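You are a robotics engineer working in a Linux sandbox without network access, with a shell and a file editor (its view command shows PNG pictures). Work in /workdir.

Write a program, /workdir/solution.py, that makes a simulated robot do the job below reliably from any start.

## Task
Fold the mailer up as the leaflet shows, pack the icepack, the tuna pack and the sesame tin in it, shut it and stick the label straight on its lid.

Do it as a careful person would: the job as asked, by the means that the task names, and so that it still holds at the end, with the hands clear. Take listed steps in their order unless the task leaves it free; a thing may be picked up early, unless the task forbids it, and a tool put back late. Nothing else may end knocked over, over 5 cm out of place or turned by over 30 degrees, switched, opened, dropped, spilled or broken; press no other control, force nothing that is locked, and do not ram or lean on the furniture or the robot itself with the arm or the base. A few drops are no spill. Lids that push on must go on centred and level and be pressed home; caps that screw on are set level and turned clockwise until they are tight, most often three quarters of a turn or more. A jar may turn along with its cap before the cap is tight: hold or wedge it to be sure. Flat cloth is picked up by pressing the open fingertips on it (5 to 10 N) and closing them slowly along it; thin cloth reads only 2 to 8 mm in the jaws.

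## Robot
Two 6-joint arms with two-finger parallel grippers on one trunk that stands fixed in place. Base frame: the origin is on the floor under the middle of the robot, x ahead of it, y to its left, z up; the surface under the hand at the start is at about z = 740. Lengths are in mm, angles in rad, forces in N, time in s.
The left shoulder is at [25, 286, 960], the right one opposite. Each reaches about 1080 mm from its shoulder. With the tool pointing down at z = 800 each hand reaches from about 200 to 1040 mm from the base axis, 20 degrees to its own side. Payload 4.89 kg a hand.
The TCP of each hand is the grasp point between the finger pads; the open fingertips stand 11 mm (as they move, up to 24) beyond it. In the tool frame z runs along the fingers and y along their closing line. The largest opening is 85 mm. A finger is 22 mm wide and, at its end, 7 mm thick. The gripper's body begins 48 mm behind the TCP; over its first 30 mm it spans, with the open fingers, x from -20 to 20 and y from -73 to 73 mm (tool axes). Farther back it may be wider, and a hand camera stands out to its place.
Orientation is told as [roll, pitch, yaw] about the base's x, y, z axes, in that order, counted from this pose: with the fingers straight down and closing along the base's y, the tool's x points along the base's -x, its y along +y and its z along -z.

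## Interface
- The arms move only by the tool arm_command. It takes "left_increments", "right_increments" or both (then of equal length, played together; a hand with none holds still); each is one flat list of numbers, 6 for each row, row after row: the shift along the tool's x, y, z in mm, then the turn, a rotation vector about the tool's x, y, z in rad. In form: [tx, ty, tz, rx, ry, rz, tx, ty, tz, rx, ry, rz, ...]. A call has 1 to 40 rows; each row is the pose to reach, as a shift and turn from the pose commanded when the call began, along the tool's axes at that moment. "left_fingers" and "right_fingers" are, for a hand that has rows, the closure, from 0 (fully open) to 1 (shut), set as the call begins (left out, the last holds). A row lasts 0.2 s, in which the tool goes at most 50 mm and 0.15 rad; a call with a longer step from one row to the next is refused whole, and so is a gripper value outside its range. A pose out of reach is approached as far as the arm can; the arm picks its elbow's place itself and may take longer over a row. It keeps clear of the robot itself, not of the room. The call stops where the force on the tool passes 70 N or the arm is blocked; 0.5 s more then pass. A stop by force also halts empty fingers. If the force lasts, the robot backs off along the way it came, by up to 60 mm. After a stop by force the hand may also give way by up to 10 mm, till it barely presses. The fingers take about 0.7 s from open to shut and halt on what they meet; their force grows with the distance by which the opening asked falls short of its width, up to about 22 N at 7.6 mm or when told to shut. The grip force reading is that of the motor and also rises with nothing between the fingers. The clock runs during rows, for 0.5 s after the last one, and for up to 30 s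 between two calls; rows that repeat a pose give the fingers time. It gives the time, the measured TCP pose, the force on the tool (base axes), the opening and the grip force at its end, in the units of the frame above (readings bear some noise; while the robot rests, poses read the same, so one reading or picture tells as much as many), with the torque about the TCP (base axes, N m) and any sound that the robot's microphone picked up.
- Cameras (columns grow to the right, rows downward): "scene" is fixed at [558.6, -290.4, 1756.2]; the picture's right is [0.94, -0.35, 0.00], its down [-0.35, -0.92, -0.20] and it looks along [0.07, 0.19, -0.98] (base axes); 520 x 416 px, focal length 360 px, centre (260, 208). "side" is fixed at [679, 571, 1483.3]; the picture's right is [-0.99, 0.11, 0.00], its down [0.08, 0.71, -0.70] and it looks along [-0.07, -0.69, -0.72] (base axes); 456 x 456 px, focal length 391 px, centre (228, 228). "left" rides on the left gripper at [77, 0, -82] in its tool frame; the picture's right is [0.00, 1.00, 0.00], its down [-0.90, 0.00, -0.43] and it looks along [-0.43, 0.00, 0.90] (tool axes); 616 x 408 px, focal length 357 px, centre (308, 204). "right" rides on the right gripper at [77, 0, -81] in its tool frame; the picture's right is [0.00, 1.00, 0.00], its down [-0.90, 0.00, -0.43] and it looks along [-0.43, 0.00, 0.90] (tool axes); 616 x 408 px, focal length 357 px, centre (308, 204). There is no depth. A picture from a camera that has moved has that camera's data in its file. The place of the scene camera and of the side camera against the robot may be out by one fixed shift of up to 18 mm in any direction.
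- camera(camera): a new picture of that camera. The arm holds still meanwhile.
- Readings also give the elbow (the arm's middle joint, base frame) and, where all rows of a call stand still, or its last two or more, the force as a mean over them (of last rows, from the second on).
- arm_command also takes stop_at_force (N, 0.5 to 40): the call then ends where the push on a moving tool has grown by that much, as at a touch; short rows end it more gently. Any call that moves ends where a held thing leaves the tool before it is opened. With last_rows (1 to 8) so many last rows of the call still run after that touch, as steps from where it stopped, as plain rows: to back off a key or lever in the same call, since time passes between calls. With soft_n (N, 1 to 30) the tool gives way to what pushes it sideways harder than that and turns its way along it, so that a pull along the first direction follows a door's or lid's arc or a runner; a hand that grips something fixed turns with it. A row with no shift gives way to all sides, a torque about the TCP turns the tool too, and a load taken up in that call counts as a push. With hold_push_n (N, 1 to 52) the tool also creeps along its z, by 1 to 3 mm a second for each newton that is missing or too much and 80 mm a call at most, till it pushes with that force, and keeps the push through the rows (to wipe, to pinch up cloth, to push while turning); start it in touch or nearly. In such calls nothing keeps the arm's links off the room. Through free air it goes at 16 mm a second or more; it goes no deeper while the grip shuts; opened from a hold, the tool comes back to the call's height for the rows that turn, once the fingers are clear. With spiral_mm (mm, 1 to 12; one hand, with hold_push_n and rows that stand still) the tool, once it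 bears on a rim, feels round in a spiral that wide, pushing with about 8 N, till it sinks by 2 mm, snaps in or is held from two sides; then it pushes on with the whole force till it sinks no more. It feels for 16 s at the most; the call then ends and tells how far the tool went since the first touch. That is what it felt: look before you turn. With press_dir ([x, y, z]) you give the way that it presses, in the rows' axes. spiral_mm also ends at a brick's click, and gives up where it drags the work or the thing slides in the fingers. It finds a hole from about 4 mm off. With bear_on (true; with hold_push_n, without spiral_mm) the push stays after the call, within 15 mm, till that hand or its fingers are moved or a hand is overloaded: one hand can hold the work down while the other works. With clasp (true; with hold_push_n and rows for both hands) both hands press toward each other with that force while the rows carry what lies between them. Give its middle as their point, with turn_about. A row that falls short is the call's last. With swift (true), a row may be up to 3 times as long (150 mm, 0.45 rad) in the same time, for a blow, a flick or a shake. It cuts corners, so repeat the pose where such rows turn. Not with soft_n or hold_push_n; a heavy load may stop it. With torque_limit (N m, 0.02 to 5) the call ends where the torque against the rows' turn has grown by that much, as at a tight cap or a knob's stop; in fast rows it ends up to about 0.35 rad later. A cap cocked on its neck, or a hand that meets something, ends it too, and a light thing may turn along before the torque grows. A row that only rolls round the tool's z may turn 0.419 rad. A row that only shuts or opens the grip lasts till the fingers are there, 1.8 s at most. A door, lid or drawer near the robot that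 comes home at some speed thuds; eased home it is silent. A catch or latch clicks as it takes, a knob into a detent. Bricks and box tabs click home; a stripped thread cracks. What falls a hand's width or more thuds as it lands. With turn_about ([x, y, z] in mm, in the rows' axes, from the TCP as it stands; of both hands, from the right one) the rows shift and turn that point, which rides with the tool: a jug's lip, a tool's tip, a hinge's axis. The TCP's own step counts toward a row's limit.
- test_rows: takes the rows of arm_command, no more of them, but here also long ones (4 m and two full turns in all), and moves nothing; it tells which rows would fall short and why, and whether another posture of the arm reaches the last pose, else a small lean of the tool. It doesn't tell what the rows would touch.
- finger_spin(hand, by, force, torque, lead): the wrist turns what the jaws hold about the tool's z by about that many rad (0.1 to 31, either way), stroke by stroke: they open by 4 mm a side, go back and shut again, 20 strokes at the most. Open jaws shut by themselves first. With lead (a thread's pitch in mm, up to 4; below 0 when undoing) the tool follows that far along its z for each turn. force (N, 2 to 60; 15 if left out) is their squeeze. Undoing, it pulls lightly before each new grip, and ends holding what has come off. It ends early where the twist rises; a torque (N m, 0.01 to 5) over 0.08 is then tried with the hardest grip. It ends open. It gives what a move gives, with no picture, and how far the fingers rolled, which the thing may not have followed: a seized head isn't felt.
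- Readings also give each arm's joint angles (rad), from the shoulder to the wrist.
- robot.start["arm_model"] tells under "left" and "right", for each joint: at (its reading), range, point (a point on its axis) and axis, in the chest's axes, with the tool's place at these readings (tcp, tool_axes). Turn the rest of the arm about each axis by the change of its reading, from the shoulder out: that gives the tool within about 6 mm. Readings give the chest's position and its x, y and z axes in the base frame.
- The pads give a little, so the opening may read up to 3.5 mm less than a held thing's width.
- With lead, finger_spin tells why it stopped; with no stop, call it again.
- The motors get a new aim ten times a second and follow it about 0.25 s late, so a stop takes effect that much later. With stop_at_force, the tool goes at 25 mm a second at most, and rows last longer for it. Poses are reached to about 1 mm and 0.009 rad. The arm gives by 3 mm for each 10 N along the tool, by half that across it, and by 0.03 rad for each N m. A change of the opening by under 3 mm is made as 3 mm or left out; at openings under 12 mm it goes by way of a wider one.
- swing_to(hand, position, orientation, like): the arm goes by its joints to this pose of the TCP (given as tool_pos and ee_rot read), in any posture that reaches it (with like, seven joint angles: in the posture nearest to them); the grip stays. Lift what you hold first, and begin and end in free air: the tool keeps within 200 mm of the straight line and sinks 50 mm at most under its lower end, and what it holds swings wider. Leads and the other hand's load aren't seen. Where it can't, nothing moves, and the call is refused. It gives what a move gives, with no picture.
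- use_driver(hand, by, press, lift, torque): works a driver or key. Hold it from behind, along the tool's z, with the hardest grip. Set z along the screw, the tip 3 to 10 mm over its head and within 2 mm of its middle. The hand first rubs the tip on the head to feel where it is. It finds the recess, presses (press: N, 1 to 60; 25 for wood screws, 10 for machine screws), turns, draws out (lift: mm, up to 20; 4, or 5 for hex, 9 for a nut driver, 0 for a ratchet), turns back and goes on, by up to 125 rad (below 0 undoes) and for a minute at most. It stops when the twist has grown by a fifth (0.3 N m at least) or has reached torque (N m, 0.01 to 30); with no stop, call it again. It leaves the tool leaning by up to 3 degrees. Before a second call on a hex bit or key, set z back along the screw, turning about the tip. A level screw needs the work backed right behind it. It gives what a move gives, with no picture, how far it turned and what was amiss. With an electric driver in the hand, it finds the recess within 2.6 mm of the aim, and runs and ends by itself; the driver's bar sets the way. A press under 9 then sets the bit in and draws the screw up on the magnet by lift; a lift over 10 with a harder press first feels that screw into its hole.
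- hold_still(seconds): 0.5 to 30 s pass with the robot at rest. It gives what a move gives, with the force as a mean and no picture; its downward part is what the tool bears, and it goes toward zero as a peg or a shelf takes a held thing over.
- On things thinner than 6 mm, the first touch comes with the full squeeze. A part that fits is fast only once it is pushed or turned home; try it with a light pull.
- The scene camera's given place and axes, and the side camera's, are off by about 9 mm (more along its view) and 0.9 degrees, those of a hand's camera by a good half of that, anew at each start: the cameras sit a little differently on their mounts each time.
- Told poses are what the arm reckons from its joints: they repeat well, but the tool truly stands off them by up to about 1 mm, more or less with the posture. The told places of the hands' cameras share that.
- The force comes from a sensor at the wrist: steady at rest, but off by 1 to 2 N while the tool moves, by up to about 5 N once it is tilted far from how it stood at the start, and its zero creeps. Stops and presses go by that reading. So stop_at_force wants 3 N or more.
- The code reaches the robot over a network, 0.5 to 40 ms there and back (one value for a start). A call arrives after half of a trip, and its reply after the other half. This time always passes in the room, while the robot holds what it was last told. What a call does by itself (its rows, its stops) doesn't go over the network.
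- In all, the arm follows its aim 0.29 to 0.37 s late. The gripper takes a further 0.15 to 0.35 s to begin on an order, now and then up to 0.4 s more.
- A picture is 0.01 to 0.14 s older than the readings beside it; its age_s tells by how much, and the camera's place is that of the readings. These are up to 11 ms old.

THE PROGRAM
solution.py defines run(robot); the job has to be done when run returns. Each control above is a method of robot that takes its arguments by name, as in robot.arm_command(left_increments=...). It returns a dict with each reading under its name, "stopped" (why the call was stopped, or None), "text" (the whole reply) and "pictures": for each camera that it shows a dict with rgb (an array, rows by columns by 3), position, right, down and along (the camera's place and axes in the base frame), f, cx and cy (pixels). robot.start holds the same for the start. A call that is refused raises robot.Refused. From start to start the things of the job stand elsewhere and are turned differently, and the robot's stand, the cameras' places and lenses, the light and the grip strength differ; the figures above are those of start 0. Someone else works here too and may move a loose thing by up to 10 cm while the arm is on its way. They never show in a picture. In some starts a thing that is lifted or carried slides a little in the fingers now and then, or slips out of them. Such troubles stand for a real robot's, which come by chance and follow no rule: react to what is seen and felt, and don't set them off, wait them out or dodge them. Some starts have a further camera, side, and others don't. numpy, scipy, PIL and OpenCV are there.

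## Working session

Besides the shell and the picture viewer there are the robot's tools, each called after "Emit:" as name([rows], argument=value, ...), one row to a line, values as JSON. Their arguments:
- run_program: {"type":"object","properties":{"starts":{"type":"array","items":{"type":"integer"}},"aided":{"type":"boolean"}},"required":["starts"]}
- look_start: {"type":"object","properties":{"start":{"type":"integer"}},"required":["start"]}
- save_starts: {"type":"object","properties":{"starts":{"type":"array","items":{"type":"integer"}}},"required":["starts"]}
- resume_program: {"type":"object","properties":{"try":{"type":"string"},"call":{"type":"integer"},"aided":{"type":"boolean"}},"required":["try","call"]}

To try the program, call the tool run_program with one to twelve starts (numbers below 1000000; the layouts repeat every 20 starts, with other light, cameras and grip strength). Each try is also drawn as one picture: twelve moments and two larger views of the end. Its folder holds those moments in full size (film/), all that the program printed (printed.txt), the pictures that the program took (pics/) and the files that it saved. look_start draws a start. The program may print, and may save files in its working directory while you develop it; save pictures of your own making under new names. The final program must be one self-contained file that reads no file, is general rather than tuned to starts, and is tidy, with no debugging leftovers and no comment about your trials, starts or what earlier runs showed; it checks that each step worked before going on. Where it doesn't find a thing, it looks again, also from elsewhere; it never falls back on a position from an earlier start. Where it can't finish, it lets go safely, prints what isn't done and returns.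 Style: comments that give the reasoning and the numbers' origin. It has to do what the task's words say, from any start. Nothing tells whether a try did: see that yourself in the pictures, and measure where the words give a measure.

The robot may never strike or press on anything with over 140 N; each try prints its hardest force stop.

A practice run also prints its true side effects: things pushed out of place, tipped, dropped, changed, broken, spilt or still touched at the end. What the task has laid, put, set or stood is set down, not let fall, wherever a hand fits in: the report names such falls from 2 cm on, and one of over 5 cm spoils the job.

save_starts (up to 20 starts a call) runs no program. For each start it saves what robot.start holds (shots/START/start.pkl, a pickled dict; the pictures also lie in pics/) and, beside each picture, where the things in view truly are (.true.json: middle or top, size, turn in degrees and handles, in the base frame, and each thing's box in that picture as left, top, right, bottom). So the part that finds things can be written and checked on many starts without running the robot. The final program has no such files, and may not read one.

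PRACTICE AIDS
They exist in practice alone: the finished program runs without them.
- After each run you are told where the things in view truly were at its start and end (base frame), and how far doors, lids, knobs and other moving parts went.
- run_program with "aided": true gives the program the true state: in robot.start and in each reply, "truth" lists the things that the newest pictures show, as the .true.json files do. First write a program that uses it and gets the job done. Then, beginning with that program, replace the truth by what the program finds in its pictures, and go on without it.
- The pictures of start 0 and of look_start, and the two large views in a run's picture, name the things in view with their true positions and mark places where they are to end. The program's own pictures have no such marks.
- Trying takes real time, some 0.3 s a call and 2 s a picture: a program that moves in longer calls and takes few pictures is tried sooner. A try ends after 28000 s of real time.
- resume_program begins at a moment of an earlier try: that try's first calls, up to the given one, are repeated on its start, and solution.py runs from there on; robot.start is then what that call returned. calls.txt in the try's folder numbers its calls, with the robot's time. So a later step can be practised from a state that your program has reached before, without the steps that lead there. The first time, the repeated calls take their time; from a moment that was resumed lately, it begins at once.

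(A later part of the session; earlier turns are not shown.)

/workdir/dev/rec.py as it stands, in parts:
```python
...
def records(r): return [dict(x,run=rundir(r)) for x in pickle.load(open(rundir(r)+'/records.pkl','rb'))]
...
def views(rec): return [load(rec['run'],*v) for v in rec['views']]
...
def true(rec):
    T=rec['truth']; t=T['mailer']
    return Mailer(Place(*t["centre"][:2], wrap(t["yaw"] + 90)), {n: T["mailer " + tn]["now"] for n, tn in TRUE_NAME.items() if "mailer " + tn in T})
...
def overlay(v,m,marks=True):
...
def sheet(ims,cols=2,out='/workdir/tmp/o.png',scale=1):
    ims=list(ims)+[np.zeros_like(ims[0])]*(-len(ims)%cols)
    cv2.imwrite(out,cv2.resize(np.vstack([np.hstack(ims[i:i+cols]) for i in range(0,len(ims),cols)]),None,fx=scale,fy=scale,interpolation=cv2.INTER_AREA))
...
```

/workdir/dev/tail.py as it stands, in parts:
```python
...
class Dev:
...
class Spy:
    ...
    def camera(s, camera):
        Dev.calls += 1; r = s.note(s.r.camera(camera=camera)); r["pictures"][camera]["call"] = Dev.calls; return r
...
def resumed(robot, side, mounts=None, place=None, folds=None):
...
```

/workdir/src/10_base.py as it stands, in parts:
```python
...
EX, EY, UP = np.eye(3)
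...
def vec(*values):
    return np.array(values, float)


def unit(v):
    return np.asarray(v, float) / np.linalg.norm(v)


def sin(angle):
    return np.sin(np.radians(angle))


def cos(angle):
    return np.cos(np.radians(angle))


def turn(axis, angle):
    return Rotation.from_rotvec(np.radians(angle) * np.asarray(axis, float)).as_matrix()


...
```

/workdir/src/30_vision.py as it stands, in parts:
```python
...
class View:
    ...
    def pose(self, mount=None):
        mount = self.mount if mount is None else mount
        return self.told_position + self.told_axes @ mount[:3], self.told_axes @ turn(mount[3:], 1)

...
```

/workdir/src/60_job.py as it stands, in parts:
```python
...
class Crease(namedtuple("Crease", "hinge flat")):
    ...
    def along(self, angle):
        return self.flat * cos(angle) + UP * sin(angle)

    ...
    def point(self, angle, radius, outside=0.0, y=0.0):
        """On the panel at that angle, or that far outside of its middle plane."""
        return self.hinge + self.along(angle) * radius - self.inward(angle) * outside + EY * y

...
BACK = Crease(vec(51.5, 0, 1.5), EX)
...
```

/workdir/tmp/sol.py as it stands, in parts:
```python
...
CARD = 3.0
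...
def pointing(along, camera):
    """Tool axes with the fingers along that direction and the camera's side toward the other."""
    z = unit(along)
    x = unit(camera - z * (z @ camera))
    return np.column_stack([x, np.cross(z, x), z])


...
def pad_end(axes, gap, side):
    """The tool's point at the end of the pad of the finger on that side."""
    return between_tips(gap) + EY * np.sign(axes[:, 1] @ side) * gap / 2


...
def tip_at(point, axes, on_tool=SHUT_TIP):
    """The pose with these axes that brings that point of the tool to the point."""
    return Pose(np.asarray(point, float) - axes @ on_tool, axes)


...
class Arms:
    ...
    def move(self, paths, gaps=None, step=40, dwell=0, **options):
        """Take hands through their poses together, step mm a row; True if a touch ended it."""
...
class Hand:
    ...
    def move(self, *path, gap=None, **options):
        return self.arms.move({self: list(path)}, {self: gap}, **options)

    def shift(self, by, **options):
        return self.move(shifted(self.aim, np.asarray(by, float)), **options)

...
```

```bash
cd /workdir; dev/last 170 | grep -E "reached|==|look@|unmoved|SETBACK|STOP|HEARD|label@|pack@|tin@|moved|back=|Trace|Error|line|Stopped" | sed -n '6,200p' | grep -v "force on the tool changed"
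```

```text
      moved: mailer [523.0, -21.0, 741.0] -93.0 -> [505.0, -5.0, 741.0] -93.0 tilt 0
  look@30 seen=True misfit=0.0000 0.2s [504.2  -4.4  -2.5] err[0.2 0.6 0.5] 
== fold_back_wall right call 31 t 60.6
  check_unmoved@33 support=176 moved 0.3 
   55 lift_by_edge:1010 t109 |r [176 -93 47] F[4 0 0] g47.2 back=11 lid=8 rw=4
   56 lift_by_edge:1010 t112 |r [155 -93 88] F[5 -2 1] g47.2 back=26 lid=13
   57 lift_by_edge:1010 t114 |r [124 -93 122] F[3 -3 2] g47.2 back=42
   58 lift_by_edge:1015 t115 |r [133 -93 133] F[-1 0 0] g46.4 back=10 lid=-2 rw=1
   60 fold_back_wall:1045 t120 |r [246 -57 13] F[0 0 -1] g0.0 back=13
   61 fold_back_wall:1046 t125 |r [-34 -41 169] F[0 0 0] g0.0 back=114 lid=8 lt=3
   62 fold_back_wall:1048 t128 |r [33 29 51] F[1 0 2] g0.0 back=118 lid=1
   63 fold_back_wall:1049 t132 |r [10 30 35] F[7 -2 33] g0.0 back=146 lbe=-18 rbe=-18
    reached 147.6
   64 fold_back_wall:1057 t132 |r [9 30 33] F[7 -2 31] g0.0 back=149 lbe=-26 rbe=-26
    reached 150.0
    reached 151.2
   66 fold_back_wall:1057 t134 |r [8 29 31] F[2 -1 22] g0.0 back=152 lbe=-37 rbe=-37
    reached 152.1
    reached 153.5
   68 fold_back_wall:1057 t136 |r [6 29 29] F[1 0 17] g0.0 back=155 lbe=-50 rbe=-50
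    reached 154.9
   69 fold_back_wall:1058 t143 |r [99 -120 189] F[-1 0 0] g0.0 back=89 lbe=-23
  look@73 seen=True misfit=0.0022 0.3s [503.8  -4.3  -2.8] err[-0.2  0.7  0.2] 
== fold_front_wall right call 74 t 150.3
  check_unmoved@76 support=148 moved 0.2 
   84 lift_by_edge:1010 t170 |r [-96 30 2] F[-3 -1 0] g46.4 front=3 STOP stopped in row 3 (right hand): the held thing left the tool; the comma
  look@104 seen=True misfit=0.0019 0.3s [505.8  -4.4  -2.4] err[-0.2  0.6 -0.4] 
== fold_ears right call 105 t 215.3
  check_unmoved@107 support=134 moved 0.2 
   111 fold_ears:1113 t230 |r [29 -55 15] F[-2 -1 0] g0.0 back=80 rbe=157
  look@120 seen=True misfit=0.0042 0.3s [506.6  -4.6  -2.4] err[ 0.6  0.4 -0.4] front=86(80) lfe=-4(-10)
== fold_ears left call 121 t 251.5
  check_unmoved@123 support=144 moved 4.0 
   134 right_back_wall:1125 t289 |l [14 -33 197] F[3 0 1] g0.0 back=93 lid=16 tuck=3
   135 right_back_wall:1127 t291 |l [99 -33 200] F[0 1 1] g0.0 back=90 lid=4
  look@139 seen=True misfit=0.0081 3.3s [507.3  -4.5  -2.3] err[ 1.3  0.5 -0.3] 
== fold_side_wall right call 140 t 297.8
  check_unmoved@142 support=151 moved 1.5 
   144 pinch_front_wall:937 t310 |l [-51 45 49] F[0 0 2] g2.7 front=90 back=88
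   150 raise_side_wall:1154 t324 |r [-6 -68 42] F[-1 0 1] g85.3 back=85 rfe=90 rbe=90 ro=90 rt=88 ri=12
   157 fold_side_wall:1187 t336 |r [-6 -85 13] F[-10 -6 53] g9.2 back=88 rt=95 ri=86 HEARD click
  look@167 seen=True misfit=0.0077 1.6s [508.8  -3.6  -2.1] err[ 0.8  0.4 -0.1] front=75(90) rfe=79(90) rbe=83(89) ri=90(86)
== fold_side_wall left call 168 t 352.6
  check_unmoved@170 support=192 moved 0.3 
      moved: mailer [508.0, -4.0, 742.0] -92.0 -> [508.0, -5.0, 754.0] -92.0 tilt 8
      moved: mailer [508.0, -6.0, 754.0] -92.0 -> [508.0, -3.0, 742.0] -92.0 tilt 0
   180 fold_side_wall:1181 t380 |l [-7 -63 31] F[0 0 1] g52.5 li=29 STOP stopped in row 4 (left hand): the held thing left the tool; the comman
   186 fold_side_wall:1187 t389 |l [-6 -85 9] F[-6 -5 47] g9.2 lt=95 li=86 HEARD click
  look@196 seen=True misfit=0.0029 0.3s [509.4  -3.4  -2.2] err[ 0.4  0.6 -0.2] lfe=83(90) lbe=85(89) li=92(86) rbe=85(89)
== bend_lid_back left call 197 t 405.8
  check_unmoved@199 support=169 moved 0.8 
  look@209 seen=True misfit=0.0000 0.3s [509.6  -3.2  -1.9] err[ 0.6 -0.2  0.1] lbe=85(89) rbe=84(90)
== icepack left call 210 t 432.6
  check_unmoved@212 support=165 moved 0.2 
  icepack@216 [796.1 201.   39.6] ([795.0, 201.0, 752.0], 40.0, 0)
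      moved: icepack [795.0, 201.0, 752.0] -140.0 -> [795.0, 201.0, 864.0] -140.0 tilt 0
      moved: icepack [795.0, 201.0, 864.0] -140.0 -> [503.0, -1.0, 853.0] 89.0 tilt 16
      moved: icepack [503.0, -1.0, 853.0] 89.0 -> [509.0, -2.0, 784.0] 89.0 tilt 16
      moved: icepack [509.0, -2.0, 784.0] 89.0 -> [508.0, -2.0, 766.0] 89.0 tilt 16
      moved: icepack [508.0, -1.0, 769.0] 89.0 -> [507.0, 1.0, 751.0] 89.0 tilt 0
  look@232 seen=False misfit=0.0468 4.4s [511.2  -3.9  -2.2] err[ 1.2  0.1 -0.2] front=76(90) lfe=78(90) lbe=85(89) lw=0(102) rfe=96(90) rbe=85(90)
  icepack@235 [507.6   2.9 -90. ] ([507.0, 1.0, 751.0], -90.0, 0)
== tuna pack left call 236 t 493.4
  check_unmoved@238 support=158 moved 0.6 
  tuna pack@242 [689.4 329.1  39.8] ([689.0, 328.0, 752.0], 40.0, 0)
      moved: tuna pack [689.0, 328.0, 752.0] -140.0 -> [689.0, 328.0, 864.0] -140.0 tilt 0
      moved: tuna pack [689.0, 328.0, 864.0] -140.0 -> [506.0, -3.0, 862.0] 88.0 tilt 1
      moved: tuna pack [506.0, -3.0, 862.0] 88.0 -> [512.0, -3.0, 793.0] 88.0 tilt 1
      moved: tuna pack [512.0, -3.0, 793.0] 88.0 -> [511.0, -3.0, 779.0] 88.0 tilt 1
      moved: tuna pack [511.0, -3.0, 781.0] 88.0 -> [512.0, -3.0, 767.0] 88.0 tilt 0
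  look@258 seen=False misfit=0.0423 4.4s [510.6  -3.9  -2. ] err[0.6 0.1 0. ] lw=0(102) rbe=85(90)
  tuna pack@261 [512.1  -2.   87.9] ([511.0, -3.0, 767.0], 88.0, 0)
== sesame tin left call 262 t 555.1
  check_unmoved@264 support=151 moved 0.8 
  sesame tin@268 [743.7 264.9 -71.6] ([742.0, 265.0, 752.0], 40.0, 0)
      moved: sesame tin [744.0, 265.0, 752.0] -140.0 -> [744.0, 265.0, 864.0] -140.0 tilt 0
      moved: sesame tin [744.0, 265.0, 864.0] -140.0 -> [505.0, -2.0, 863.0] -141.0 tilt 0
      moved: sesame tin [505.0, -2.0, 863.0] -141.0 -> [510.0, -3.0, 795.0] -141.0 tilt 0
  look@284 seen=False misfit=0.0424 3.8s [510.6  -3.8  -1.9] err[0.6 0.2 0.1] lbe=84(89) lw=0(102) rbe=85(90)
  sesame tin@287 None ([510.0, -3.0, 783.0], 39.0, 0)
  check_unmoved@290 support=153 moved 0.7 
  sesame tin@294 None ([510.0, -3.0, 783.0], 39.0, 0)
  !! SETBACK the sesame tin isn't where it was
  look@302 seen=False misfit=0.0421 4.4s [510.5  -3.9  -1.8] err[0.5 0.1 0.2] lbe=84(89) lw=0(102) rbe=84(90)
  sesame tin@305 None ([510.0, -3.0, 783.0], 39.0, 0)
  sesame tin@308 None ([510.0, -3.0, 783.0], 39.0, 0)
   313 stand_by:832 t658 |l [367 73 373] F[-1 0 -1] g0.0 |r [367 -180 373] F[0 0 0] g0.0 STOP stopped in row 9 (left hand): the arm was blocked (arm near the other 
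  !! SETBACK stopped in row 9 (left hand): the arm was blocked (arm near the other arm); the commanded pose is now the measured one
  look@315 seen=False misfit=0.0437 4.3s [510.6  -3.6  -1.8] err[0.6 0.4 0.2] lbe=84(90) lt=97(93) lw=0(102) rbe=84(90)
  sesame tin@318 None ([510.0, -3.0, 783.0], 39.0, 0)
  sesame tin@321 None ([510.0, -3.0, 783.0], 39.0, 0)
   326 stand_by:832 t680 |l [377 78 375] F[-1 -1 0] g0.0 |r [377 -188 375] F[0 1 -1] g0.0 STOP stopped in row 9 (left hand): the arm was blocked (arm near the other 
  !! SETBACK stopped in row 9 (left hand): the arm was blocked (arm near the other arm); the commanded pose is now the measured one
  look@328 seen=False misfit=0.0434 4.7s [510.7  -3.6  -1.8] err[0.7 0.4 0.2] lbe=85(90) lw=0(102) rfe=94(90) rbe=84(90) rt=97(93)
  sesame tin@331 None ([510.0, -3.0, 783.0], 39.0, 0)
  sesame tin@334 None ([510.0, -3.0, 783.0], 39.0, 0)
   339 stand_by:832 t702 |l [367 72 373] F[-1 0 -1] g0.0 |r [367 -180 373] F[-1 0 0] g0.0 STOP stopped in row 9 (left hand): the arm was blocked (arm near the other 
  !! SETBACK stopped in row 9 (left hand): the arm was blocked (arm near the other arm); the commanded pose is now the measured one
  look@341 seen=False misfit=0.0433 4.3s [510.5  -3.8  -1.8] err[0.5 0.2 0.2] lbe=85(90) lw=0(102)
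  sesame tin@344 None ([510.0, -3.0, 783.0], 39.0, 0)
  sesame tin@347 None ([510.0, -3.0, 783.0], 39.0, 0)
   352 stand_by:832 t724 |l [370 74 374] F[-1 -1 -1] g0.0 |r [370 -182 373] F[-1 0 -1] g0.0 STOP stopped in row 9 (left hand): the arm was blocked (arm near the other 
  !! SETBACK stopped in row 9 (left hand): the arm was blocked (arm near the other arm); the commanded pose is now the measured one
  look@354 seen=False misfit=0.0438 4.3s [510.6  -3.9  -1.8] err[0.6 0.1 0.2] lfe=94(90) lbe=83(90) lw=0(102) rbe=83(90)
  sesame tin@357 None ([510.0, -3.0, 783.0], 39.0, 0)
  !! SETBACK stopped in row 9 (left hand): the arm was blocked (arm near the other arm); the commanded pose is now the measured one
Stopped: stopped in row 9 (left hand): the arm was blocked (arm near the other arm); the commanded pose is now the measured one. Not done: packing, shutting, labelling.
```

```bash
cd /workdir; dev/last 150 | sed -n '/^   32 /,/^   55 /p;/^   215 /,/^   231 /p' | grep -v moved; python3 dev/rec.py <<'EOF_PY'
ims=[]
for r in records('046'):
    if r['views'][0][0] in (232,): ims+=[overlay(v,true(r)) for v in views(r)]
    if r['views'][0][0] in (287,216): ims+=[overlay(v,None) for v in views(r)]
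sheet(ims)
EOF_PY
```

```text
   32 hold_down:920 t63 |l [-10 145 54] F[1 -1 3] g0.0
   34 hold_down:923 t64 |l [-10 145 10] F[1 -1 3] g0.0
   35 hold_down:924 t67 |l [-10 144 7] F[-5 -3 36] g0.0
   36 lift_by_edge:999 t72 |r [191 -97 5] F[0 1 0] g46.4
   37 lift_by_edge:1000 t74 |r [191 -97 0] F[1 1 2] g46.4 STOP stopped in row 6 (right hand): the force on the tool changed by as muc
   38 lift_by_edge:1001 t75 |r [185 -95 1] F[0 0 0] g46.4
   39 lift_by_edge:1003 t77 |r [184 -94 1] F[4 -2 0] g47.2
   40 lift_by_edge:1003 t79 |r [184 -94 1] F[5 -3 0] g47.2
   41 lift_by_edge:1010 t81 |r [163 -90 44] F[0 0 0] g46.4
   42 lift_by_edge:1015 t84 |r [178 -90 49] F[-1 0 0] g46.4
   43 lift_by_edge:999 t86 |r [192 -97 8] F[-1 0 0] g46.4
   44 lift_by_edge:1000 t88 |r [193 -96 4] F[-1 0 2] g46.4 STOP stopped in row 6 (right hand): the force on the tool changed by as muc
   45 lift_by_edge:1001 t89 |r [185 -94 4] F[-1 1 0] g46.4
   46 lift_by_edge:1003 t91 |r [180 -92 6] F[1 0 2] g46.8
   47 lift_by_edge:1003 t93 |r [177 -91 6] F[2 0 4] g46.8
   48 lift_by_edge:1010 t96 |r [156 -86 48] F[-1 1 0] g46.4
   49 lift_by_edge:1015 t97 |r [172 -87 52] F[-1 1 0] g46.4
   50 lift_by_edge:999 t100 |r [191 -96 6] F[-1 0 0] g46.4
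   51 lift_by_edge:1000 t101 |r [191 -95 0] F[0 0 2] g46.4 STOP stopped in row 6 (right hand): the force on the tool changed by as muc
   52 lift_by_edge:1001 t103 |r [184 -94 1] F[2 0 0] g46.8
   53 lift_by_edge:1003 t105 |r [184 -94 1] F[4 -1 0] g47.2
   54 lift_by_edge:1003 t107 |r [184 -94 1] F[4 -2 0] g46.8
   55 lift_by_edge:1010 t109 |r [176 -93 47] F[4 0 0] g47.2 back=11 lid=8 rw=4
   215 pick_up:1224 t445 |l [0 19 142] F[-1 0 -1] g68.5
  icepack@216 [796.1 201.   39.6] ([795.0, 201.0, 752.0], 40.0, 0)
   217 pick_up:1237 t450 |l [0 -37 29] F[0 0 0] g68.5
   218 pick_up:1239 t453 |l [0 -37 1] F[0 -1 1] g68.5 STOP stopped in row 11 (left hand): the force on the tool changed by as muc
   219 pick_up:1242 t454 |l [0 -38 9] F[0 0 -1] g68.5
   220 pick_up:1243 t457 |l [0 -38 9] F[0 0 -1] g52.1
   221 pick_up:1245 t458 |l [0 -38 121] F[0 -1 -2] g52.1
   222 pack:1271 t460 |l [251 -189 121] F[0 0 -2] g52.1
   223 pack:1271 t465 |l [-7 -39 121] F[-1 -1 -1] g52.1 lid=-11 tuck=1 lw=143
   224 pack:1271 t467 |l [-1 -39 52] F[-2 0 0] g52.1
   225 pack:1273 t470 |l [-2 -38 34] F[-1 0 -1] g52.1 STOP stopped in row 12 (left hand): the force on the tool changed by as muc
   226 pack:1274 t471 |l [-1 -39 37] F[-2 0 -2] g52.1
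   227 pack:1275 t473 |l [-1 -39 37] F[-2 0 0] g56.1
   228 pack:1277 t475 |l [-9 -37 167] F[0 0 -1] g56.1 lid=-5 lw=102
   229 release_front_wall:949 t477 |r [-51 45 48] F[0 0 0] g30.0
   230 release_front_wall:950 t478 |r [-52 81 108] F[0 0 -1] g30.0
   231 stand_by:832 t481 |l [-55 -150 280] F[1 1 2] g0.0 |r [-56 151 280] F[0 0 0] g0.0
```

View /workdir/tmp/o.png

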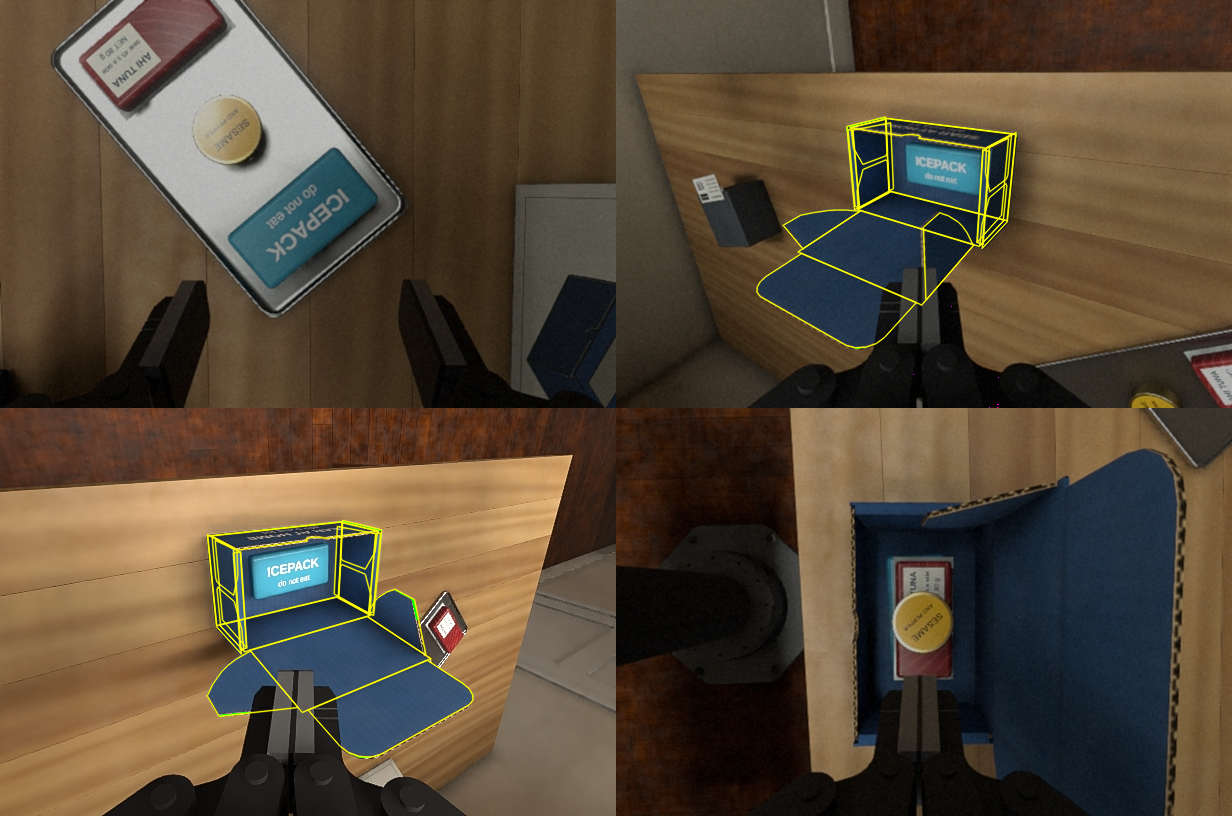

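```bash
cd /workdir; cat > tmp/x.py <<'EOF_SRC'
def DEV_RUN(robot):
    j = resumed(robot, "right", place=(504.2, -4.4, -2.5)); w = j.worker; crease, y, radius, inward, camera = BACK, -102, 155.5, unit((-0.945, 0.326, 0)), vec(0.326, 0.945, 0); gap = 46
    rng = np.random.default_rng(1)
    def ax(s): return pointing(inward * sin(s) - UP * cos(s), camera)
    for k in range(5):
      for name, s0, rise, s1, push in (("A", 5, 0.3, 5, 5.5), ("B", 5, 0.3, 18, 5.5), ("C", 5, -0.3, 5, 5.5), ("D", 2, 0, 16, 5.5)):
        start = crease.point(0, radius, CARD / 2, y) - inward * 7 + np.cross(UP, inward) * rng.uniform(-2, 2)
        axes = ax(s0); pad = pad_end(axes, gap, -inward)
        w.move(*(tip_at(start + UP * z, axes, pad) for z in (40, 6)), gap=gap, step=30, dwell=1)
        w.move(tip_at(start - UP * 2, axes, pad), step=1.5, stop_at_force=3); z0 = w.point(pad)[2]
        w.shift(inward * 7.5 + UP * rise, step=2)
        for _ in range(2): w.push(push, inward, dwell=5)
        z1 = w.point(pad)[2]; f = w.force; origin = w.point(pad) - crease.along(0) * radius
        path = [tip_at(origin + crease.along(a) * radius, ax(np.interp(a, (0, 8), (s0, s1))), pad) for a in np.linspace(0, 15, 5)[1:]]
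        w.push(push, turn(-EY, 7) @ inward, *path, step=10)
        robot.camera("scene")
        print("RES", name, f"z {z0:.1f} {z1:.1f} F{f} -> F{w.force} creep {(w.pose.position - path[-1].position) @ inward:.1f}", Dev.T["mailer back wall"]["now"], Dev.T["mailer lid"]["now"])
        w.shift(crease.along(15) * 25, step=8, dwell=1)
        w.move(*(tip_at((180, -80, z), ax(0), pad_end(ax(0), 0, EX)) for z in (60, 20, 3, 2, 2, 30)), gap=0)
EOF_SRC
dev/build truth tmp/x.py
```

```text
loads
```

Emit:
resume_program(try="046_start43", call=36, aided=true)

```text
start 43: the program ran to its end; ended at 372 s after 182 calls; force stops 0; side effects: kit box left side is still touched; picture: runs/047_start43/film.png
truly, at the start (base frame, mm): mailer middle [530.0, -29.0, 741.0], turned -93.0 degrees; icepack middle [795.0, 201.0, 752.0], turned -140.0 degrees; mailer inside top [534.0, -29.0, 743.0], turned -93.0 degrees; tuna pack middle [689.0, 328.0, 752.0], turned -140.0 degrees; sesame tin middle [742.0, 265.0, 752.0], turned -140.0 degrees; label middle [595.0, -463.0, 815.0], turned -75.0 degrees; mailer right lid wing middle [695.0, -141.0, 741.0], turned to 0.0 degrees (shut 90.0, open 0.0); mailer right back ear middle [609.0, -141.0, 741.0], turned to 0.0 degrees (shut 90.0, open 0.0); mailer lid middle [701.0, -38.0, 741.0], turned to -0.0 degrees (shut 90.0, open 0.0); mailer tuck flap middle [782.0, -42.0, 741.0], turned to -0.0 degrees (shut 90.0, open 0.0); mailer back wall middle [616.0, -34.0, 741.0], turned to -0.0 degrees (shut 90.0, open 0.0); mailer right wall top middle [521.0, -191.0, 741.0], turned to -0.0 degrees (shut 90.0, open 0.0); mailer right outer wall middle [523.0, -153.0, 741.0], turned to -0.0 degrees (shut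 90.0, open 0.0); mailer right inner wall middle [520.0, -228.0, 741.0], turned to -0.0 degrees (shut 90.0, open 0.0); label feeder middle [653.0, -447.0, 777.0], turned -75.0 degrees; mailer left inner wall middle [540.0, 170.0, 741.0], turned to -0.0 degrees (shut 90.0, open 0.0)
truly, at the end (base frame, mm): mailer middle [497.0, -4.0, 742.0], turned -95.0 degrees; icepack middle [795.0, 201.0, 752.0], turned -140.0 degrees; mailer inside top [501.0, -5.0, 743.0], turned -95.0 degrees; tuna pack middle [689.0, 328.0, 752.0], turned -140.0 degrees; sesame tin middle [742.0, 265.0, 752.0], turned -140.0 degrees; label middle [595.0, -463.0, 815.0], turned -75.0 degrees; mailer left wall top middle [513.0, 157.0, 742.0], turned to 2.1 degrees (shut 90.0, open 0.0); mailer left inner wall middle [516.0, 194.0, 743.0], turned to 0.0 degrees (shut 90.0, open 0.0); mailer left outer wall middle [509.0, 119.0, 741.0], turned to -0.1 degrees (shut 90.0, open 0.0); mailer right lid wing middle [657.0, -123.0, 742.0], turned to 0.7 degrees (shut 90.0, open 0.0); mailer lid middle [668.0, -21.0, 741.0], turned to 0.0 degrees (shut 90.0, open 0.0); mailer left front ear middle [423.0, 111.0, 742.0], turned to 1.3 degrees (shut 90.0, open 0.0); mailer tuck flap middle [749.0, -29.0, 742.0], turned to 0.4 degrees (shut 90.0, open 0.0); mailer left back ear middle [592.0, 95.0, 742.0], turned to 1.3 degrees (shut 90.0, open 0.0); mailer right back ear middle [572.0, -120.0, 742.0], turned to 0.2 degrees (shut 90.0, open 0.0); mailer back wall middle [584.0, -13.0, 742.0], turned to -0.0 degrees (shut 90.0, open 0.0)
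truly, parts that move: mailer right lid wing turns from 90 (shut) to 0 (open) degrees: 0 at the start, 0 to 3.7 on the way, 0.7 at the end; mailer right back ear turns from 90 (shut) to 0 (open) degrees: 0 at the start, 0 to 0.4 on the way, 0.2 at the end; mailer lid turns from 90 (shut) to 0 (open) degrees: -0 at the start, -1 to 7.6 on the way, 0 at the end; mailer tuck flap turns from 90 (shut) to 0 (open) degrees: -0 at the start, -0.2 to 0.8 on the way, 0.4 at the end; mailer back wall turns from 90 (shut) to 0 (open) degrees: -0 at the start, -0 to 9.8 on the way, -0 at the end; mailer right wall top turns from 90 (shut) to 0 (open) degrees: -0 at the start, -0 to -0 on the way, 0 at the end; mailer right outer wall turns from 90 (shut) to 0 (open) degrees: -0 at the start, -0 to -0 on the way, 0 at the end; mailer right inner wall turns from 90 (shut) to 0 (open) degrees: -0 at the start, -0 to -0 on the way, 0 at the end
   182 DEV_RUN:1704 t372 |r [180 -80 29] F[0 1 0] g0.0
```

```bash
cd /workdir; dev/last 130 | grep -E "RES|Error|moved" | sort -s -k2,2
```

```text
RES A z 0.7 1.4 F[ 4.3 -3.2  0.1] -> F[ 4.3 -1.  -0.1] creep 0.1 9.4 7.2
RES A z 0.8 1.7 F[ 4.7 -3.6 -0.4] -> F[ 3.5 -1.3  0. ] creep 0.3 9.4 7.2
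RES A z 0.8 3.3 F[ 2.  -0.8  3.5] -> F[-0.4 -0.3  0.1] creep 13.8 -0.0 0.0
RES A z 0.9 3.3 F[ 2.1 -1.3  3.5] -> F[-0.1  0.1 -0.9] creep 13.7 -0.0 0.0
RES A z 1.1 3.4 F[ 1.7 -1.   3.6] -> F[-0.3  0.4 -1.1] creep 14.2 -0.0 0.0
RES B z 0.8 3.3 F[ 2.  -0.4  4. ] -> F[-0.8  0.8 -0.1] creep 14.0 -0.0 0.0
RES B z 0.8 1.6 F[ 4.6 -2.7 -0.3] -> F[ 2.3  1.3 -0.9] creep 0.1 9.0 6.6
RES B z 0.4 1.5 F[ 5.3 -2.  -0.2] -> F[ 2.2 -0.  -0.3] creep -0.1 8.9 6.4
RES B z 0.9 1.8 F[ 4.5 -3.3 -0.3] -> F[ 2.1  0.8 -0.7] creep -0.3 8.9 6.1
RES B z 1.0 1.6 F[ 4.4 -2.8 -0.5] -> F[ 3.3 -0.6 -0.6] creep 0.1 9.1 6.6
RES C z 0.6 0.3 F[ 4.9 -1.8  0.1] -> F[ 4.1 -1.4 -0.5] creep 0.2 9.6 7.4
RES C z 0.6 0.6 F[ 4.5 -3.2  0.5] -> F[ 4.4 -1.5  0.3] creep 0.4 9.3 7.4
RES C z 0.9 0.5 F[ 4.9 -2.8  0. ] -> F[ 4.1 -1.9  0. ] creep 0.5 9.3 7.4
RES C z 0.7 0.6 F[ 5.2 -1.9  0.4] -> F[ 4.2 -1.5 -0.1] creep -0.4 9.3 7.2
RES C z 0.7 0.5 F[ 2.5 -1.6  0.9] -> F[ 3.8 -0.9 -0.4] creep 0.9 9.8 7.6
RES D z 1.4 3.0 F[ 1.7 -0.8  3.8] -> F[-0.6  0.6 -0.1] creep 13.8 -0.0 0.0
RES D z 1.8 3.1 F[ 1.9 -1.   3.8] -> F[-0.6 -0.3 -0.7] creep 13.1 -0.0 0.0
RES D z 1.5 2.9 F[ 2.7 -0.7  3.6] -> F[-0.4  0.7 -0.3] creep 13.3 -0.0 0.0
RES D z 1.4 2.5 F[ 1.6 -0.4  2.3] -> F[-0.5  0.7 -0.6] creep 11.7 -0.0 0.0
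RES D z 1.3 1.4 F[ 3.7 -0.7  1.1] -> F[ 2.5 -0.1 -0.3] creep 0.7 8.9 6.4
```

```bash
cd /workdir && ls && wc -l src/* && cat dev/build && cat src/10_base* src/20_model*
```

```text
__pycache__
dev
pics
runs
shots
solution.py
src
start0
tmp
   78 src/10_base.py
   91 src/20_model.py
  291 src/30_vision.py
  212 src/40_arms.py
   93 src/50_room.py
  449 src/60_job.py
  357 src/70_job2.py
 1571 total
#!/bin/bash
# build [truth|dev|final] [extra file]
cd /workdir
case $1 in
 final) cat src/*.py > solution.py;;
 truth) (cat src/*.py dev/tail.py; echo "TRUST_TRUTH = True"; [ -n "$2" ] && cat $2) > solution.py;;
 *) (cat src/*.py dev/tail.py; echo "TRUST_TRUTH = False"; [ -n "$2" ] && cat $2) > solution.py;;
esac
python3 -c "import runpy; runpy.run_path('solution.py'); print('loads')"
"""Fold a roll-end mailer from its flat blank, pack it, shut it and label it.

Lengths are in mm, angles in degrees and forces in N. Most poses are given in the mailer's
frame: the origin is on the table under the middle of its floor, x points toward the lid,
y to the left and z up. One hand works while the other holds the mailer. Every fold is
written for a worker on the -y side; the other side's fold is its mirror image.
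"""
import re
from collections import namedtuple
from contextlib import suppress
from functools import partial

import cv2
import numpy as np
from scipy.spatial.transform import Rotation

TABLE = 740.0
EX, EY, UP = np.eye(3)


class Setback(Exception):
    """A step did not have its effect."""


# ---------------------------------------------------------------- geometry

def vec(*values):
    return np.array(values, float)


def unit(v):
    return np.asarray(v, float) / np.linalg.norm(v)


def sin(angle):
    return np.sin(np.radians(angle))


def cos(angle):
    return np.cos(np.radians(angle))


def turn(axis, angle):
    return Rotation.from_rotvec(np.radians(angle) * np.asarray(axis, float)).as_matrix()


def wrap(angle, period=360):
    return (angle + period / 2) % period - period / 2


def steps(first, last, size):
    """Values from first to last, both included, at most size apart."""
    return np.linspace(first, last, max(int(np.ceil(abs(last - first) / size)), 1) + 1)


class Place(namedtuple("Place", "x y yaw")):
    """Where a thing stands on the table, in the base frame."""

    @property
    def origin(self):
        return vec(self.x, self.y, TABLE)

    @property
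    def axes(self):
        return turn(UP, self.yaw)

    def to_base(self, points):
        return np.asarray(points, float) @ self.axes.T + self.origin

    def from_base(self, points):
        return (np.asarray(points, float) - self.origin) @ self.axes

    def distance(self, other, radius=100):
        """About how far a point at that radius lies from its counterpart at the other place."""
        swing = np.radians(abs(wrap(self.yaw - other.yaw))) * radius
        return np.hypot(self.x - other.x, self.y - other.y) + swing


# ---------------------------------------------------------------- the mailer

CARD = 3.0
Panel = namedtuple("Panel", "parent hinge axis outline")


def blank_panels():
    """The blank as measured from above: each panel's parent, crease and flat outline."""
    def both_halves(half):
        return half + [(x, -y) for x, y in reversed(half)]

    panels = {
        "floor": Panel(None, (0, 0), EX, both_halves([(-51.5, 88.5), (51.5, 88.5)])),
        "front": Panel("floor", (-51.5, 0), EY, both_halves([
            (-111, 0), (-112.5, 5.5), (-116.5, 9.5), (-122, 11), (-122, 85), (-51.5, 85)])),
        "back": Panel("floor", (51.5, 0), -EY, both_halves([(51.5, 85), (121.5, 85)])),
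        "lid": Panel("back", (121.5, 0), -EY, both_halves([(121.5, 79), (221.5, 79)])),
        "tuck": Panel("lid", (221.5, 0), -EY, both_halves([
            (221.5, 73.3), (265, 73.3), (272.7, 71.5), (279, 67), (283.5, 60.7), (285.5, 53)])),
    }
    ear = [(55, 85), (120, 85), (118.6, 109.5), (104.2, 133.8), (58.5, 133.8), (55, 130)]
    beside = {
        "front ear": ("front", 85, [(-x, y) for x, y in ear]),
        "back ear": ("back", 85, ear),
        "outer": ("floor", 88.5, [(-53.2, 88.5), (53.2, 88.5), (53.2, 159.5), (-53.2, 159.5)]),
        "top": ("{} outer", 158, [(-49.3, 158), (49.3, 158), (49.3, 165), (-49.3, 165)]),
        "inner": ("{} top", 165, [(-49.3, 165), (49.3, 165), (46.3, 234.5), (-46.3, 234.5)]),
        "wing": ("lid", 79, [(123, 79), (129.5, 97.5), (135.3, 108), (141, 116), (155, 130), (167, 139),
                             (194, 139), (215, 79)]),
    }
    for side, sign in (("left", 1), ("right", -1)):
        for name, (parent, y, outline) in beside.items():
            panels[f"{side} {name}"] = Panel(parent.format(side), (0, sign * y), sign * EX,
                                             [(x, sign * y) for x, y in outline])
    return panels


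PANELS = blank_panels()
CREASES = [name for name, panel in PANELS.items() if panel.parent]


def panel_frames(folds):
    """For these crease angles, each panel's rotation and shift from its flat position."""
    frames = {"floor": (np.eye(3), np.zeros(3))}
    for name in CREASES:
        panel = PANELS[name]
        axes, shift = frames[panel.parent]
        hinge, fold = vec(*panel.hinge, CARD / 2), turn(panel.axis, folds.get(name, 0))
        frames[name] = axes @ fold, shift + axes @ (hinge - fold @ hinge)
    return frames


def rim_points(outline, spacing):
    """Points along an outline, clear of its corners, and the outward normal at each."""
    corners = np.array(outline, float)
    sense = np.sign(cv2.contourArea(corners.astype(np.float32), oriented=True))
    points, normals = [], []
    for a, b in zip(corners, np.roll(corners, -1, axis=0)):
        count = int(np.linalg.norm(b - a) / spacing)
        for i in range(count):
            points.append((*(a + (b - a) * (i + 0.5) / count), 0))
            normals.append(sense * np.cross((*unit(b - a), 0), UP))
    return np.reshape(points, (-1, 3)), np.reshape(normals, (-1, 3))


def face_points(outline, spacing):
    """A grid of points inside an outline."""
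    corners = np.array(outline, np.float32)
    (x0, y0), (x1, y1) = corners.min(0) + 3, corners.max(0) - 3
    return np.array([(x, y, CARD / 2) for x in steps(x0, x1, spacing) for y in steps(y0, y1, spacing)
                     if cv2.pointPolygonTest(corners, (float(x), float(y)), False) > 0])


RIMS = {name: rim_points(panel.outline, 7) for name, panel in PANELS.items()}
FACES = {name: face_points(panel.outline, 25) for name, panel in PANELS.items()}


class Mailer(namedtuple("Mailer", "place folds tilt", defaults=[(0, 0, 0)])):
    """The mailer's place, its crease angles, and the rise, roll and pitch of its floor."""

    def frames(self):
        """Each panel's rotation and shift from the flat blank's coordinates to the base frame."""
        rise, roll, pitch = self.tilt
        axes = self.place.axes @ turn(EX, roll) @ turn(EY, pitch)
        origin = self.place.origin + UP * rise
        return {name: (axes @ a, origin + axes @ t) for name, (a, t) in panel_frames(self.folds).items()}

    def folded(self, folds):
        return self._replace(folds={**self.folds, **folds})
```

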